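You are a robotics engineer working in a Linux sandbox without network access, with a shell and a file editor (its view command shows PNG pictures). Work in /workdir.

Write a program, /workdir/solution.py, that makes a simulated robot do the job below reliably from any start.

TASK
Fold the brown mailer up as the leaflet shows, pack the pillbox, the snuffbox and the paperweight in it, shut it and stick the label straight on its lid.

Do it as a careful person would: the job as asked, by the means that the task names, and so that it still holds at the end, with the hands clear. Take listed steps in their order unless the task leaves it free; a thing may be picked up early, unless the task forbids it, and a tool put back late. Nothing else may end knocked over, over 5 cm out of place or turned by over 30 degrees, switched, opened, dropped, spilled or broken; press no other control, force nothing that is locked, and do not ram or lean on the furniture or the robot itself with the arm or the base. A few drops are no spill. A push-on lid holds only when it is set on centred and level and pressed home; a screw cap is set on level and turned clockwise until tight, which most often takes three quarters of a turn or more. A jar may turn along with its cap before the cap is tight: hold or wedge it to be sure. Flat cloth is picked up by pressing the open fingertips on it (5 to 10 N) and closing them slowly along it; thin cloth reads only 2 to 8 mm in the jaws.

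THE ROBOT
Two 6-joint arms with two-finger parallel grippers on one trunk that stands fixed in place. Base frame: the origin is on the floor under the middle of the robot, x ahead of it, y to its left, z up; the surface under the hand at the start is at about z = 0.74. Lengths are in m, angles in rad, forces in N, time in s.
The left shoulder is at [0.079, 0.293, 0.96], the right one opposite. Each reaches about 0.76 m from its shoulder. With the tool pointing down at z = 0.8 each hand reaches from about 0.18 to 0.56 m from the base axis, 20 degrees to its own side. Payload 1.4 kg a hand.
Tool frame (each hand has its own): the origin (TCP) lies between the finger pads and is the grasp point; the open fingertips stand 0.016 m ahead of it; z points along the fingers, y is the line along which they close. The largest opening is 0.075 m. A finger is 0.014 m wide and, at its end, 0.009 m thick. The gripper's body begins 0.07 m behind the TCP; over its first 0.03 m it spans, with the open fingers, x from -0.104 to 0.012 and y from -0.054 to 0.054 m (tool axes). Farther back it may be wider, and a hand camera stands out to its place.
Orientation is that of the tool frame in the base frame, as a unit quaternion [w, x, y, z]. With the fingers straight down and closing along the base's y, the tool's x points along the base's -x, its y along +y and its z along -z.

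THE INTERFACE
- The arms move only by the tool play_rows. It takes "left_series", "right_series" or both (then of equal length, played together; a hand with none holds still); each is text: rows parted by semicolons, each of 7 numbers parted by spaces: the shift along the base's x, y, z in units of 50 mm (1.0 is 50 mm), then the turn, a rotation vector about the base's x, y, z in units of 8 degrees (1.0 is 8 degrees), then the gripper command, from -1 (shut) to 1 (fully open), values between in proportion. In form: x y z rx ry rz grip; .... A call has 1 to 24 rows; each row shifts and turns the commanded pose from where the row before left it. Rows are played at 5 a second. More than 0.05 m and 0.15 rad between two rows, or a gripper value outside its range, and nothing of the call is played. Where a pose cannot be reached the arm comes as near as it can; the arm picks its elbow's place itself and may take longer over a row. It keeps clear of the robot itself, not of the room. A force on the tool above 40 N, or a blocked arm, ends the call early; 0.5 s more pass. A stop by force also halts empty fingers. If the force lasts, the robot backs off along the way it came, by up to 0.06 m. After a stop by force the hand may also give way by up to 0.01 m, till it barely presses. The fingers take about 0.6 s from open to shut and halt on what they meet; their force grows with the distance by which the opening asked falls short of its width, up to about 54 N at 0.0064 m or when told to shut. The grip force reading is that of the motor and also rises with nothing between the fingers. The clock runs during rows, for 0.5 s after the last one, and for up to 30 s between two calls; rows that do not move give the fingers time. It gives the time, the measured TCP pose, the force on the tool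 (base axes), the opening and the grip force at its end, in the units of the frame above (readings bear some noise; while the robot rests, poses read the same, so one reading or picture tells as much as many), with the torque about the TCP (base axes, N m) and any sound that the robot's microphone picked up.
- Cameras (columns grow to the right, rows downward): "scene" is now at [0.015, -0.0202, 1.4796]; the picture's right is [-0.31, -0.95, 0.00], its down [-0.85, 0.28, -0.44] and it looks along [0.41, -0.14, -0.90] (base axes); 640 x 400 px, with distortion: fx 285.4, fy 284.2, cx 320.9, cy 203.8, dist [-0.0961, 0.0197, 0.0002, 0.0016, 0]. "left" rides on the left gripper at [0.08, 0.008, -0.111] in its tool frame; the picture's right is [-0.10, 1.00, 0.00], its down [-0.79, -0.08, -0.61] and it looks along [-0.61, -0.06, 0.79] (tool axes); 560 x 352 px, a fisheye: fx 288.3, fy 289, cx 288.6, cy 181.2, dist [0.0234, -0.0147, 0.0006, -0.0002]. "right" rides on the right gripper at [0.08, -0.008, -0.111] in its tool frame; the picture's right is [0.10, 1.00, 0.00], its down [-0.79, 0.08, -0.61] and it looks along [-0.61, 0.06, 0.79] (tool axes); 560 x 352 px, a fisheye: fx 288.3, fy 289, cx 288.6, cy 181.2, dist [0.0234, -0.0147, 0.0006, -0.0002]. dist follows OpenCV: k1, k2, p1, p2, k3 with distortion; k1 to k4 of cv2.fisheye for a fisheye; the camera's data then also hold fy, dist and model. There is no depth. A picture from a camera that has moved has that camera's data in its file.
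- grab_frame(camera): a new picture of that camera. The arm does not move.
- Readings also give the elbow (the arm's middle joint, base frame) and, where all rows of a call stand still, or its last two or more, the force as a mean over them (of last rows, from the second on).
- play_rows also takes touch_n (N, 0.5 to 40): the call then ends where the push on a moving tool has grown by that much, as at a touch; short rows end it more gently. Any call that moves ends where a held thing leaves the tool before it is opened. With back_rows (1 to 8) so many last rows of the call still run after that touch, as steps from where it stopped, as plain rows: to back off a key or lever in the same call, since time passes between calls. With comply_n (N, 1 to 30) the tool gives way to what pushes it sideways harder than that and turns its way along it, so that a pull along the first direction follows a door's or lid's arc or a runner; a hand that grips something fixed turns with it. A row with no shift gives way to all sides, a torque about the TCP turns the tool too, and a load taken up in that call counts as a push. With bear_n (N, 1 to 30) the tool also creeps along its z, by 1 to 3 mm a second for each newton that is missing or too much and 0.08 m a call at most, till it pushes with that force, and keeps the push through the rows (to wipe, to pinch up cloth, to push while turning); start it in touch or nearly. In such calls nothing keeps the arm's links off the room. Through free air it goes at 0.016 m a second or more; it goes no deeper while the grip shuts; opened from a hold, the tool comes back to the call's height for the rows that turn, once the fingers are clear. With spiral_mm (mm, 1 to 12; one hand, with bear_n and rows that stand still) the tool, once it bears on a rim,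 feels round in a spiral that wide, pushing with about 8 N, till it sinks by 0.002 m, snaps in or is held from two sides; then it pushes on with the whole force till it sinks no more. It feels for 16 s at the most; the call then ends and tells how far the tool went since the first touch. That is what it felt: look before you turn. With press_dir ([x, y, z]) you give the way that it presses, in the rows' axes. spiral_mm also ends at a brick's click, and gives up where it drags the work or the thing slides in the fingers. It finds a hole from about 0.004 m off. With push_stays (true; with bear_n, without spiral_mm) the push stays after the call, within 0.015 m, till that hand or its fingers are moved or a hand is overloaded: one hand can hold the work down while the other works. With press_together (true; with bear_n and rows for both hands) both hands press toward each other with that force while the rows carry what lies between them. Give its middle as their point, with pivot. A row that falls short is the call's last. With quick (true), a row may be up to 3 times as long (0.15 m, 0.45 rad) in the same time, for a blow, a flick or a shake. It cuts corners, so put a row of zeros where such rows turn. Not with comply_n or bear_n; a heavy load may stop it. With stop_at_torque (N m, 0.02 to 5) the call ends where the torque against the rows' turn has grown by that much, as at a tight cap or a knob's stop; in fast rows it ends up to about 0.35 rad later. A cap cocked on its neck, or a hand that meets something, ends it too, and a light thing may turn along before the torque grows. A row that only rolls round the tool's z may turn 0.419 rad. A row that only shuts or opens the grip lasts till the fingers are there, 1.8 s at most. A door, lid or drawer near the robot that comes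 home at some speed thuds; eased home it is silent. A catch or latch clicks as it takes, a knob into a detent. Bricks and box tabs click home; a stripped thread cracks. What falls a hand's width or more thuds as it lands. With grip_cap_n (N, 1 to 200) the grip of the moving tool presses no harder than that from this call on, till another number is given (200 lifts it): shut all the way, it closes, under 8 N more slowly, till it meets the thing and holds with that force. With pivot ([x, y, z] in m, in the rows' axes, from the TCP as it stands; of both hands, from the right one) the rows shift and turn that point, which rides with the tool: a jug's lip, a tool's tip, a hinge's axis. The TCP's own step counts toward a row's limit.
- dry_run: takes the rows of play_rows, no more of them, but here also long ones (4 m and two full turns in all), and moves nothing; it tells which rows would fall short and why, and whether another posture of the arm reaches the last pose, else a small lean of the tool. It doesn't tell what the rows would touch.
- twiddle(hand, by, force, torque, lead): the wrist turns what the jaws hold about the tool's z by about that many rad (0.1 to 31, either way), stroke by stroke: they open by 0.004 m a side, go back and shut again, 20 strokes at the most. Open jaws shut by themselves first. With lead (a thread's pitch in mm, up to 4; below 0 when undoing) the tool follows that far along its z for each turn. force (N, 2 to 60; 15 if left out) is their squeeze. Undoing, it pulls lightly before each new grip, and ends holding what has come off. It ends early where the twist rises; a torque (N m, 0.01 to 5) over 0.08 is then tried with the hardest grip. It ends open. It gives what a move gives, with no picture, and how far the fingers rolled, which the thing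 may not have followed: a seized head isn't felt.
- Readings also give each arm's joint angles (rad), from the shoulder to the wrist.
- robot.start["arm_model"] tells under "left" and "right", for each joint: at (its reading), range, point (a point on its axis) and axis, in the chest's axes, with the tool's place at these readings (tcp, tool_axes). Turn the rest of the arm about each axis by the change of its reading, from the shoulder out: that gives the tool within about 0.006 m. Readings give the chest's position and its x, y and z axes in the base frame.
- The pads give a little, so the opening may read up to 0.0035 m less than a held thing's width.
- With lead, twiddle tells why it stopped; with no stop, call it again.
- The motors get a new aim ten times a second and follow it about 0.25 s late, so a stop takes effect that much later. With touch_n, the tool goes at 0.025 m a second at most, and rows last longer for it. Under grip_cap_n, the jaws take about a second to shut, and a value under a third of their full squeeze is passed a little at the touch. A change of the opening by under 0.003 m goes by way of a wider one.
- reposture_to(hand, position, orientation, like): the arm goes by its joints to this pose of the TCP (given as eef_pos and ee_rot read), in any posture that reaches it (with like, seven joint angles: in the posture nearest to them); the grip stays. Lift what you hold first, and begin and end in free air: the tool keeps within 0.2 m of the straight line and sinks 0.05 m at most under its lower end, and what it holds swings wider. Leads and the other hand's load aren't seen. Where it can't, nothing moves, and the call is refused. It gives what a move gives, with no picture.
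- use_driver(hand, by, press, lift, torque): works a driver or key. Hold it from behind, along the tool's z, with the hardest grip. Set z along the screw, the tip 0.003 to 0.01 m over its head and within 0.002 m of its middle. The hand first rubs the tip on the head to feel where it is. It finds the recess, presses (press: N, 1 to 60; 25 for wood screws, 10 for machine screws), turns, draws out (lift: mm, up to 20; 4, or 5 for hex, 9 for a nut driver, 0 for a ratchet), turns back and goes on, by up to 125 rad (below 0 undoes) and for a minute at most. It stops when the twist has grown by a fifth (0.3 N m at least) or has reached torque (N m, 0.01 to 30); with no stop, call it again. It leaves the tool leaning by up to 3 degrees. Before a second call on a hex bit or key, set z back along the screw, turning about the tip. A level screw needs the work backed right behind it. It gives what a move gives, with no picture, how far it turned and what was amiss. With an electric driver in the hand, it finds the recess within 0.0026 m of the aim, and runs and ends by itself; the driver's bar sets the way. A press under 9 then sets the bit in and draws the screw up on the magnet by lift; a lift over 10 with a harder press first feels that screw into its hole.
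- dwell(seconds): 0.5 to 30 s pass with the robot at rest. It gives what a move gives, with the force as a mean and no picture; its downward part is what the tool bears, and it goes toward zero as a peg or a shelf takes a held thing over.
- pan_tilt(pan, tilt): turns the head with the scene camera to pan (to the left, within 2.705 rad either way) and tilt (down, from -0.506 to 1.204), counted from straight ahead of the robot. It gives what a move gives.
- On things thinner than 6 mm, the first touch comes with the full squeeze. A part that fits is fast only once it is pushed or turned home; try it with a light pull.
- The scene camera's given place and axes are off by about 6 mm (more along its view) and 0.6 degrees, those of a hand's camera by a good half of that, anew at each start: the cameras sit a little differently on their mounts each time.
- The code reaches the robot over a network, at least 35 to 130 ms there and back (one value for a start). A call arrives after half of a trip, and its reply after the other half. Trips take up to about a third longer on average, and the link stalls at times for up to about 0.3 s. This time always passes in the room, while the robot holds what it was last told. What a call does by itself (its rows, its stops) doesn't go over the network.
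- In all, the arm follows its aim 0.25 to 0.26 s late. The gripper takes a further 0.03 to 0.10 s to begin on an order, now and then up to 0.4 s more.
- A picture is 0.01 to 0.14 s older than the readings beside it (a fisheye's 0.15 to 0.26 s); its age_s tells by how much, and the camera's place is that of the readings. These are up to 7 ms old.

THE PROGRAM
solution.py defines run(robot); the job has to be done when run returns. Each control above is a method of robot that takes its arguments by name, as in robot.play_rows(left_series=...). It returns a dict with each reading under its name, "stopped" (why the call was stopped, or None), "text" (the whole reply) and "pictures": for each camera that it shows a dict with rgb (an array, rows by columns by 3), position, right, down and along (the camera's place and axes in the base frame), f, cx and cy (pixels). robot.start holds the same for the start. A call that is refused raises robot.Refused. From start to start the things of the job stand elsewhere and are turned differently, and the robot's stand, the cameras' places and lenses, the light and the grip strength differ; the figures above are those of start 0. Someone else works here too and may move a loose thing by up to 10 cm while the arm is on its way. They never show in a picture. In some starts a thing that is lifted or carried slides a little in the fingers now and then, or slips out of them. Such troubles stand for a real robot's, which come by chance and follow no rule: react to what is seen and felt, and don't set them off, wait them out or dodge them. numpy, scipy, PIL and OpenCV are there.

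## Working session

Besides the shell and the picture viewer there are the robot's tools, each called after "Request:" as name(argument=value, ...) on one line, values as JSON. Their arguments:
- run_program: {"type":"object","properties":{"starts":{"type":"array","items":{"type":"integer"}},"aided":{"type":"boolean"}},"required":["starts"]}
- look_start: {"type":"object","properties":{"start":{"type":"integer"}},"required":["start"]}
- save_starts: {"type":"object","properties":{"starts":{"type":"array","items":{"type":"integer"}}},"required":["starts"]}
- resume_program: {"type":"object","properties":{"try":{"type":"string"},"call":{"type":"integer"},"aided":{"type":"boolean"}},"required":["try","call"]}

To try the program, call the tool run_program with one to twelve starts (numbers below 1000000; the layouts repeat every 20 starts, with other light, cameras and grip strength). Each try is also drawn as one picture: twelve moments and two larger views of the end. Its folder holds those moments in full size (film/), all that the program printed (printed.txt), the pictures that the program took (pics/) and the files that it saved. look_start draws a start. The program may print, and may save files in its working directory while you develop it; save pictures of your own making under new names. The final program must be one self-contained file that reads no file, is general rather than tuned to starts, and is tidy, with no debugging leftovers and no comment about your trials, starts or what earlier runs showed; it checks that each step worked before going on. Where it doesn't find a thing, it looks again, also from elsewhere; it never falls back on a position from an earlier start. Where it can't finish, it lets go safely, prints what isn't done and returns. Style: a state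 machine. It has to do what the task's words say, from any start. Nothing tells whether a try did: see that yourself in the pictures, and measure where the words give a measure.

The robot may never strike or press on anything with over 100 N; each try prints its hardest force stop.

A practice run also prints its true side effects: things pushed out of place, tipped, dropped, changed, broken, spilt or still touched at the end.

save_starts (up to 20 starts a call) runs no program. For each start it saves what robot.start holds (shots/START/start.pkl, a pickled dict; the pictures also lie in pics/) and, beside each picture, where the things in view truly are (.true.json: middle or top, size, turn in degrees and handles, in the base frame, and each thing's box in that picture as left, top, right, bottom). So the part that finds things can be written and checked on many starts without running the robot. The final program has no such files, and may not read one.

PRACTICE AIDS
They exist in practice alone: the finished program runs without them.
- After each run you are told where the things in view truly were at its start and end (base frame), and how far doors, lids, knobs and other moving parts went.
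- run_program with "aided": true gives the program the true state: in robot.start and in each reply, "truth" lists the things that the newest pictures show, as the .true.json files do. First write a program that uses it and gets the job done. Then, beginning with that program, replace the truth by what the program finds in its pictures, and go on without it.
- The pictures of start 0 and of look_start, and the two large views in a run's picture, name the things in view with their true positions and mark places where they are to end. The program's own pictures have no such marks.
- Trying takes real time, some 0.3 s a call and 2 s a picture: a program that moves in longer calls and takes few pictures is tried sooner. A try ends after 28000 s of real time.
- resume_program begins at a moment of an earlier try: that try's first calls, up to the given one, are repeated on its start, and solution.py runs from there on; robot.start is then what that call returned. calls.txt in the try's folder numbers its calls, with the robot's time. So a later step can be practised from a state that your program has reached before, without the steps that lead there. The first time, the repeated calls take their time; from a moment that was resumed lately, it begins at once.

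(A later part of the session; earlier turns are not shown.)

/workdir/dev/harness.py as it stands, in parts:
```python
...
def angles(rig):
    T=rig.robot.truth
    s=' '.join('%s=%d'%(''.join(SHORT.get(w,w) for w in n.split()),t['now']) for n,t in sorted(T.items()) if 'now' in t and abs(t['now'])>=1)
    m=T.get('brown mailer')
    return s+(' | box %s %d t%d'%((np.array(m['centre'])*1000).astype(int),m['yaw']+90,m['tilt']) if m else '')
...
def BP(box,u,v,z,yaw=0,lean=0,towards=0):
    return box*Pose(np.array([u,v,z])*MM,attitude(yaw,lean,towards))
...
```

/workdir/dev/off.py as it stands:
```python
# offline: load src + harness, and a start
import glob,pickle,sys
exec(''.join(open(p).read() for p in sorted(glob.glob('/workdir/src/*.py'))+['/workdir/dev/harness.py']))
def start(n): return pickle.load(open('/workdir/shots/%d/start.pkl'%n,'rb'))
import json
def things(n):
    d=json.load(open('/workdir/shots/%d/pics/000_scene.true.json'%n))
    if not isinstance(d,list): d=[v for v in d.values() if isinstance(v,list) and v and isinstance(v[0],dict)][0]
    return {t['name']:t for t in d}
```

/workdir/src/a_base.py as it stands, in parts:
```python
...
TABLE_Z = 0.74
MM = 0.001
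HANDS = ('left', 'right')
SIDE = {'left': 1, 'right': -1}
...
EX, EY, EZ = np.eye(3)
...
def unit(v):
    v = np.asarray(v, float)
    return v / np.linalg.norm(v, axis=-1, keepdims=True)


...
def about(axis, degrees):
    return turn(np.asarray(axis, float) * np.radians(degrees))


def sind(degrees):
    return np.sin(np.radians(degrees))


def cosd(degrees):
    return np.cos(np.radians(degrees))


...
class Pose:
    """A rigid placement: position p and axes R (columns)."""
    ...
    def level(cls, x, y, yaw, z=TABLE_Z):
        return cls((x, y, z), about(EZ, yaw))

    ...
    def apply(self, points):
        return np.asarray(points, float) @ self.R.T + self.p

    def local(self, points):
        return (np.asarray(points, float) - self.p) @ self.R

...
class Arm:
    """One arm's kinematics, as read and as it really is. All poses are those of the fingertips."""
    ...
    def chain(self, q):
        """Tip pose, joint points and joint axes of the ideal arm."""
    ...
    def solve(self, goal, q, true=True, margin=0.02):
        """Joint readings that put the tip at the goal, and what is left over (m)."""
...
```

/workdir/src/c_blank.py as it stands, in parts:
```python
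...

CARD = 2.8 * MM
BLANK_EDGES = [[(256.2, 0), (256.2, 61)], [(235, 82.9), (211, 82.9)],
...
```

View /workdir/v/top.png

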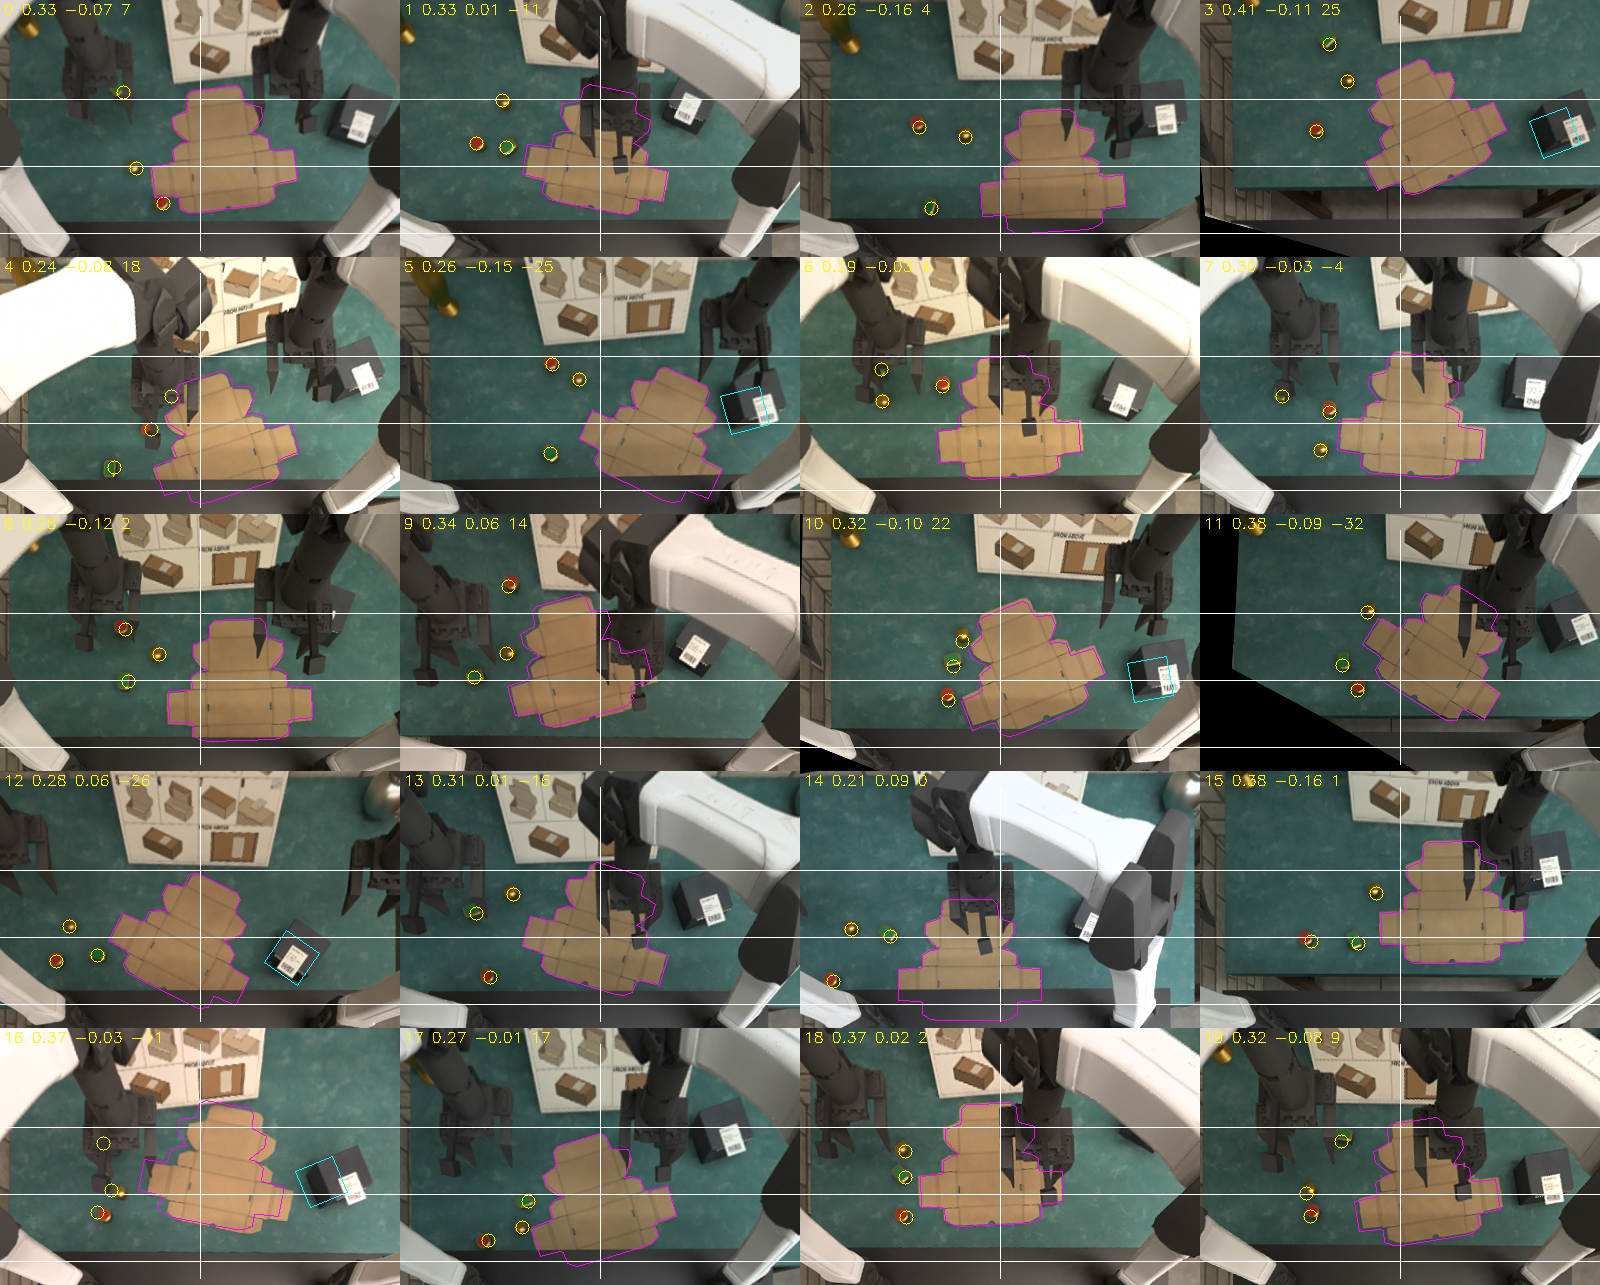

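```bash
cd /workdir
cat > src/c0_model.py <<'EOF'


# -------------------------------------------------------------- the mailer

# The mailer's frame lies under the middle of its floor: u towards the lid, v to the left, z up.
CARD = 2.8
WALL_U, LID_U, TUCK_U = 51.5, 106.1, 206.1
EAR_V, WING_V, OUTER_V, TOP_V, INNER_V, TIP_V = 94.9, 87.0, 98.4, 153.3, 160.1, 213.9

Panel = namedtuple('Panel', 'parent hinge axis outline')


def make_panels():
    """Each panel as it lies in the flat blank (mm); a positive angle folds it up."""
    def mirrored(half):
        return half + [(u, -v) for u, v in half[::-1]]

    panels = {
        'floor': (None, (0, 0), EX, mirrored([(WALL_U, OUTER_V), (-WALL_U, OUTER_V)])),
        'front': ('floor', (-WALL_U, 0), EY, mirrored([(-WALL_U, EAR_V), (-106.7, EAR_V)])),
        'back': ('floor', (WALL_U, 0), -EY, mirrored([(LID_U, EAR_V), (WALL_U, EAR_V)])),
        'lid': ('back', (LID_U, 0), -EY, mirrored([(TUCK_U, WING_V), (LID_U, WING_V)])),
        'tuck': ('lid', (TUCK_U, 0), -EY, mirrored([(256.2, 61), (250, 77), (235, 82.9), (TUCK_U, 82.9)]))}
    ear = [(104.5, EAR_V), (103.6, 118.7), (88.6, 142.9), (55, 142.9), (55, EAR_V)]
    sided = {
        'front ear': ('front', EAR_V, [(-u, v) for u, v in ear[::-1]]),
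        'back ear': ('back', EAR_V, ear),
        'wing': ('lid', WING_V, [(200, WING_V), (184.5, 133.6), (152.3, 133.6), (132.4, 121.2), (116, 105), (108.5, WING_V)]),
        'outer': ('floor', OUTER_V, [(52.9, OUTER_V), (52.9, TOP_V), (-52.9, TOP_V), (-52.9, OUTER_V)]),
        'top': ('outer', TOP_V, [(49, TOP_V), (49, INNER_V), (-49, INNER_V), (-49, TOP_V)]),
        'inner': ('top', INNER_V, [(48.9, INNER_V), (46.3, TIP_V), (-46.3, TIP_V), (-48.9, INNER_V)])}
    for hand, side in SIDE.items():
        for name, (parent, hinge, outline) in sided.items():
            parent = f'{hand} {parent}' if parent in sided else parent
            panels[f'{hand} {name}'] = (parent, (0, side * hinge), side * EX, [(u, side * v) for u, v in outline[::side]])
    return {name: Panel(parent, np.r_[hinge, CARD / 2] * MM, axis, np.c_[outline, [CARD / 2] * len(outline)] * MM)
            for name, (parent, hinge, axis, outline) in panels.items()}


PANELS = make_panels()


def panel_poses(box, angles):
    """For each panel, the placement that takes it from the flat blank to where it is."""
    poses = {None: box}
    for name, panel in PANELS.items():
        R = about(panel.axis, angles.get(name, 0.0))
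        poses[name] = poses[panel.parent] * Pose(panel.hinge - R @ panel.hinge, R)
    del poses[None]
    return poses
EOF
sed -i 's/^CARD = 2.8 \* MM$//' src/c_blank.py
cat > dev/geo.py <<'EOF'
# offline geometry: hands, arms, box, clearances, drawing
exec(open('/workdir/dev/off.py').read())
from scipy.spatial import ConvexHull
S0=start(16); ARMS={h:Arm(h,S0) for h in HANDS}
def boxpts(x,y,z): return np.array([(a,b,c) for a in x for b in y for c in z],float)
def cyl(cx,r,z0,z1): return np.array([(cx+r*np.cos(a),r*np.sin(a),z) for a in np.arange(8)*np.pi/4 for z in (z0,z1)])
class Piece:
    def __init__(s,pts,step=9):
        s.v=np.array(pts)*MM; h=ConvexHull(s.v); s.eq=np.unique(h.equations.round(6),axis=0); s.tri=h.simplices; s.n=h.equations[:,:3]
        P=[]
        for t in s.tri:
            for a,b in ((0,1),(1,2),(2,0)):
                A,B=s.v[t[a]],s.v[t[b]]; k=int(np.linalg.norm(B-A)/(step*MM))+1
                P+=list(A+(B-A)*np.linspace(0,1,k+1)[:,None])
        P=np.array(P); _,i=np.unique((P/(step*MM*0.8)).round(),axis=0,return_index=True); s.pts=np.vstack([P[i],s.v])
    def sdf(s,P): return (P@s.eq[:,:3].T+s.eq[:,3]).max(axis=1)
_f1=np.vstack([boxpts((-6,6),(0,7),(0,)),boxpts((-22,7),(0,8),(-21,))]); _f2=np.vstack([boxpts((-22,7),(0,8),(-21,)),boxpts((-72,11),(0,28),(-80,-86))])
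FING={s:[Piece(f*(1,s,1),6 if f is _f1 else 9) for f in (_f1,_f2)] for s in (1,-1)}
BODY={'body':Piece(boxpts((-104,12),(-54,54),(-86,-116)),12),'motor':Piece(cyl(-44,33,-116,-170),14),'cam':Piece(boxpts((62,98),(-22,22),(-108,-146)),12),'stalk':Piece(boxpts((-15,65),(-8,8),(-130,-146)),14)}
def hand_pieces(pose,gap):
    out=[(n,pose,p) for n,p in BODY.items()]
    for s in (1,-1):
        for k,p in enumerate(FING[s]): out.append((('tip','finger')[k],pose*Pose((0,s*gap/2,0)),p))
    return out
def links(hand,q):
    _,P,_=ARMS[hand].chain(q); out=[]
    for a,b,r in ((1,2,.042),(2,3,.038),(3,4,.038),(4,5,.035)):
        for t in np.linspace(0,1,7 if a<3 else 3): out.append(np.r_[P[a]+(P[b]-P[a])*t,r])
    return np.array(out)
def _grid(o):
    c=(o[:,:2]*1000).astype(np.float32); lo,hi=c.min(0),c.max(0)
    G=[(u,v) for u in np.arange(lo[0]+3,hi[0],7) for v in np.arange(lo[1]+3,hi[1],7) if cv2.pointPolygonTest(c,(float(u),float(v)),False)>0]
    for a,b in zip(c,np.roll(c,1,0)): G+=list(a+(b-a)*np.linspace(0,1,int(np.linalg.norm(b-a)/4)+1,endpoint=False)[:,None])
    return np.c_[G,[1.4]*len(G)]*MM
GRID={n:_grid(p.outline) for n,p in PANELS.items()}
class Scene:
    def __init__(s,box,angles):
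        s.box,s.angles=box,angles; s.poses=panel_poses(box,angles)
        s.pts=np.vstack([s.poses[n].apply(g) for n,g in GRID.items()]); s.own=np.concatenate([[n]*len(g) for n,g in GRID.items()])
        s.up=s.pts[:,2]>TABLE_Z+0.004
def block_d(P): return np.maximum(P[:,0]-0.15,P[:,2]-0.84)
def clear(hand,pose,gap,scene,touch=(),q=None,other=None):
    "dict of clearances in mm; touch = panels the tips may touch"
    out={}
    q,miss=ARMS[hand].solve(pose,ARMS[hand].home if q is None else q,true=False)
    lim=ARMS[hand].limits; out['reach']=(-miss*1000-5 if miss>1e-3 else np.degrees(np.minimum(q-lim[:,0],lim[:,1]-q).min()),'j%d'%(np.minimum(q-lim[:,0],lim[:,1]-q).argmin()+1))
    pcs=hand_pieces(pose,gap); L=links(hand,q)
    P,own=scene.pts[scene.up],scene.own[scene.up]; free=~np.isin(own,list(touch)); best=(99,'')
    for n,T,p in pcs:
        sel=free if n=='tip' else slice(None)
        if len(P[sel]):
            d=p.sdf(T.local(P[sel]))*1000-1.4
            if n=='finger': d=d+np.where(free,0,4)
            i=d.argmin(); best=min(best,(d[i],n+'/'+own[sel][i]))
    if len(P):
        d=(np.linalg.norm(P[::3,None]-L[:,:3],axis=2)-L[:,3]).min()*1000; best=min(best,(d,'link'))
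    out['card']=best
    out['table']=min(((T.apply(p.v)[:,2].min()-TABLE_Z)*1000,n) for n,T,p in pcs if n not in('tip','finger'))
    out['block']=min(min((block_d(T.apply(p.pts)).min()*1000-12,n) for n,T,p in pcs),((block_d(L[7:,:3])-L[7:,3]).min()*1000-12,'link'))
    if other is not None:
        oh,opose,ogap,oq=other; opcs=hand_pieces(opose,ogap); OL=links(oh,oq); OP=np.vstack([T.apply(p.pts) for n,T,p in opcs]); MP=np.vstack([T.apply(p.pts) for n,T,p in pcs])
        b=min((p.sdf(T.local(OP)).min()*1000,n) for n,T,p in pcs)
        b=min(b,((np.linalg.norm(L[:,None,:3]-OL[:,:3],axis=2)-L[:,None,3]-OL[:,3]).min()*1000,'links'))
        b=min(b,((np.linalg.norm(OP[::2,None]-L[:,:3],axis=2)-L[:,3]).min()*1000,'link'),((np.linalg.norm(MP[::2,None]-OL[:,:3],axis=2)-OL[:,3]).min()*1000,'olink'))
        out['other']=(b[0]-15,b[1])
    return out,q
def fmt(c): return ' '.join('%s %d(%s)'%(k,v[0],v[1]) for k,v in c.items())
def draw(scene,hands,az,el,size=420,scale=850,centre=None):
    d=np.array([cosd(el)*cosd(az),cosd(el)*sind(az),-sind(el)]); r=np.array([sind(az),-cosd(az),0]); dn=np.cross(d,r)
    c=scene.box.apply((0.02,0,0.08)) if centre is None else centre
    im=np.full((size,size,3),235,np.uint8); zb=np.full((size,size),1e9)
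    def tri(V,col):
        X=np.c_[(V-c)@r*scale+size/2,(V-c)@dn*scale+size/2]; Z=(V-c)@d
        m=np.zeros((size,size),np.uint8); cv2.fillPoly(m,[np.round(X).astype(np.int32)],1); yy,xx=np.nonzero(m)
        if not len(xx): return
        k=np.linalg.lstsq(np.c_[X,np.ones(len(X))],Z,rcond=None)[0]; z=np.clip(k[0]*xx+k[1]*yy+k[2],Z.min(),Z.max()); ok=z<zb[yy,xx]
        zb[yy[ok],xx[ok]]=z[ok]; im[yy[ok],xx[ok]]=col
    tri(np.array([(0.17,-.5,.739),(0.7,-.5,.739),(0.7,.5,.739),(0.17,.5,.739)]),(150,190,180))
    for i,(n,p) in enumerate(PANELS.items()):
        T=scene.poses[n]; tri(T.apply(p.outline),np.array([225,180,110])*(0.6+0.3*abs(T.R[:,2]@unit((0.3,0.5,0.8)))+0.04*(i%3)))
    for h,pose,gap,q in hands:
        col=np.array((90,90,220) if h=='left' else (220,80,80))
        for n,T,p in hand_pieces(pose,gap):
            for t,nn in zip(p.tri,p.n):
                if (T.R@nn)@d<0: tri(T.apply(p.v[t]),col*(0.45+0.55*abs((T.R@nn)@unit((0.3,0.5,0.8)))))
        P=ARMS[h].chain(q)[1]; X=np.c_[(P-c)@r*scale+size/2,(P-c)@dn*scale+size/2]; cv2.polylines(im,[X.astype(np.int32)],False,col.tolist(),2)
    return im
def sheet(frames,name='/workdir/v/geo.png',views=((0,30),(90,3),(0,89))):
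    cv2.imwrite(name,np.vstack([np.hstack([draw(s,h,*v,size=330,scale=680) for s,h in frames]) for v in views])[...,::-1])
EOF
python3 - <<'EOF'
exec(open('/workdir/dev/geo.py').read())
box=Pose.level(0.33,0,0)
A={'back':90,'front':90}
s=Scene(box,A)
P=BP(box,0,-80,20,0,35,180); H=BP(box,0,30,3,-60,40,100)
c,qh=clear('left',H,0,s); print(fmt(c))
c,q=clear('right',P,0.05,s,other=('left',H,0,qh)); print(fmt(c))
A2={k:90 for k in PANELS if k!='floor'}; A2['lid']=30
sheet([(s,[('right',P,0.05,q),('left',H,0,qh)]),(Scene(box,A2),[])])
EOF
```

```text
reach 43(j3) card -16(body/lid) table 21(cam) block 87(cam)
reach 39(j3) card 9(body/right wing) table 52(cam) block 3(cam) other 5(body)
```

View /workdir/v/geo.png

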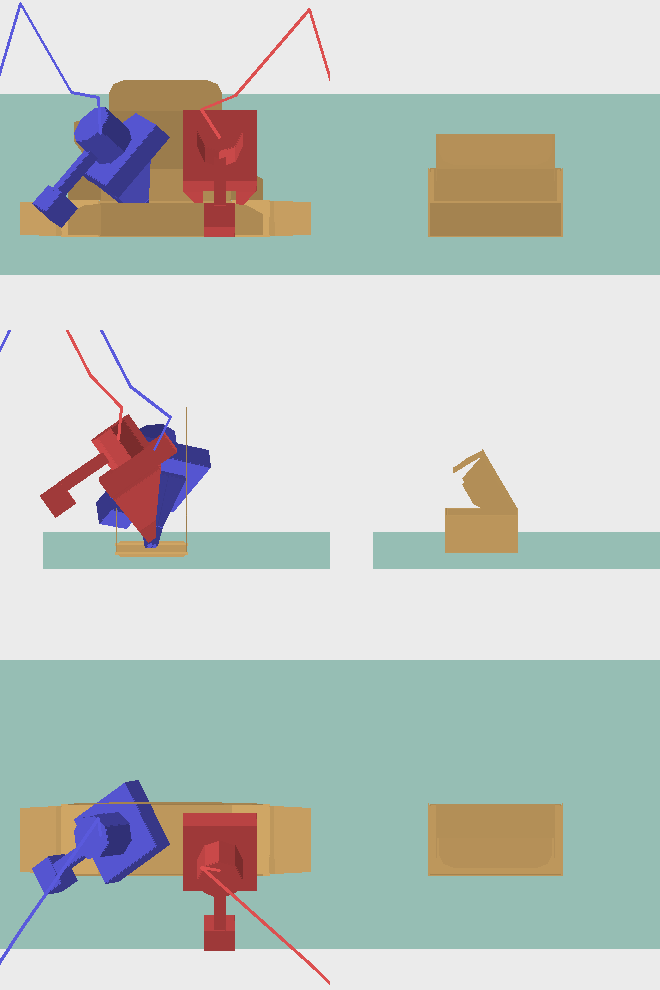

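```bash
cd /workdir && ls -la . src dev runs | head -100
```

```text
.:
total 76
drwxr-xr-x  9 agent agent  4096 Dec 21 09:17 .
drwxr-xr-x 22 root  root   4096 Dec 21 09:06 ..
drwxr-xr-x  2 agent agent  4096 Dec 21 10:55 dev
drwxr-xr-x  2 agent agent  4096 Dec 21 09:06 pics
drwxr-xr-x 26 agent agent  4096 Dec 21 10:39 runs
drwxr-xr-x 22 agent agent  4096 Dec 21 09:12 shots
-rw-r--r--  1 agent agent 30959 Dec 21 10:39 solution.py
drwxr-xr-x  2 agent agent  4096 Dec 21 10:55 src
drwxr-xr-x  3 agent agent  4096 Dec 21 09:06 start0
drwxr-xr-x  2 agent agent  4096 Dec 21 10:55 v

dev:
total 2704
drwxr-xr-x 2 agent agent    4096 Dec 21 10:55 .
drwxr-xr-x 9 agent agent    4096 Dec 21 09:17 ..
-rw-r--r-- 1 agent agent     219 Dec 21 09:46 build.py
-rw-r--r-- 1 agent agent 1300160 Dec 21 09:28 cal.pkl
-rw-r--r-- 1 agent agent 1361903 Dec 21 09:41 cal2.pkl
-rw-r--r-- 1 agent agent    1194 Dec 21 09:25 camx.py
-rw-r--r-- 1 agent agent     442 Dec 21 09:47 e0.py
-rw-r--r-- 1 agent agent    2030 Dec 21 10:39 e1.py
-rw-r--r-- 1 agent agent    1399 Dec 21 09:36 fing.py
-rw-r--r-- 1 agent agent     655 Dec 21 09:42 fing2.py
-rw-r--r-- 1 agent agent    2759 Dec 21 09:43 fing3.py
-rw-r--r-- 1 agent agent    3793 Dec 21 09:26 fit0.py
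-rw-r--r-- 1 agent agent    1515 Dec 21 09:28 fit1.py
-rw-r--r-- 1 agent agent    2224 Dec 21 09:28 fit2.py
-rw-r--r-- 1 agent agent    2961 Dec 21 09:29 fit3.py
-rw-r--r-- 1 agent agent    1492 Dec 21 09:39 fit4.py
-rw-r--r-- 1 agent agent    2567 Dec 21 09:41 fit5.py
-rw-r--r-- 1 agent agent    2666 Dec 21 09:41 fit6.py
-rw-r--r-- 1 agent agent    6127 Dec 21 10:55 geo.py
-rw-r--r-- 1 agent agent    3708 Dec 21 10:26 harness.py
-rw-r--r-- 1 agent agent    1490 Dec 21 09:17 kin0.py
-rw-r--r-- 1 agent agent     496 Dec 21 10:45 off.py
-rw-r--r-- 1 agent agent     756 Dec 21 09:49 reach.py
-rw-r--r-- 1 agent agent     864 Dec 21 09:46 t1.py
-rw-r--r-- 1 agent agent    1406 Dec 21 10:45 top.py
-rw-r--r-- 1 agent agent     892 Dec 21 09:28 truthgeo.py

runs:
total 104
drwxr-xr-x 26 agent agent 4096 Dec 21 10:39 .
drwxr-xr-x  9 agent agent 4096 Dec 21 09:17 ..
drwxr-xr-x  4 agent agent 4096 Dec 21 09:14 002_start0
drwxr-xr-x  4 agent agent 4096 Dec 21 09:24 003_start0
drwxr-xr-x  4 agent agent 4096 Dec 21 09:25 003_start7
drwxr-xr-x  4 agent agent 4096 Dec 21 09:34 004_start0
drwxr-xr-x  4 agent agent 4096 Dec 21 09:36 005_start0
drwxr-xr-x  4 agent agent 4096 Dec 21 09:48 006_start16
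drwxr-xr-x  4 agent agent 4096 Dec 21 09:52 007_start16
drwxr-xr-x  4 agent agent 4096 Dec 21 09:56 008_start16
drwxr-xr-x  4 agent agent 4096 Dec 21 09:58 009_start16
drwxr-xr-x  4 agent agent 4096 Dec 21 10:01 010_start16
drwxr-xr-x  4 agent agent 4096 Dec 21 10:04 011_start16
drwxr-xr-x  4 agent agent 4096 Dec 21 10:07 012_start16
drwxr-xr-x  4 agent agent 4096 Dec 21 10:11 013_start16
drwxr-xr-x  4 agent agent 4096 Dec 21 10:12 014_start16
drwxr-xr-x  4 agent agent 4096 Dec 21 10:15 015_start16
drwxr-xr-x  4 agent agent 4096 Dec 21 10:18 016_start16
drwxr-xr-x  4 agent agent 4096 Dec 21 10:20 017_start16
drwxr-xr-x  4 agent agent 4096 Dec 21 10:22 018_start16
drwxr-xr-x  4 agent agent 4096 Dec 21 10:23 019_start16
drwxr-xr-x  4 agent agent 4096 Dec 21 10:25 020_start16
drwxr-xr-x  4 agent agent 4096 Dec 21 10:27 021_start16
drwxr-xr-x  4 agent agent 4096 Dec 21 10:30 022_start16
drwxr-xr-x  4 agent agent 4096 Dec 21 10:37 023_start16
drwxr-xr-x  4 agent agent 4096 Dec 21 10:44 024_start16

src:
total 44
drwxr-xr-x 2 agent agent  4096 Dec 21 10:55 .
drwxr-xr-x 9 agent agent  4096 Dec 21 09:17 ..
-rw-r--r-- 1 agent agent 12154 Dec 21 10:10 a_base.py
-rw-r--r-- 1 agent agent  6559 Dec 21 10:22 b_rig.py
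-rw-r--r-- 1 agent agent  2545 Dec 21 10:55 c0_model.py
-rw-r--r-- 1 agent agent  4865 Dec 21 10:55 c_blank.py
-rw-r--r-- 1 agent agent  1628 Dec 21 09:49 d_calib.py
```

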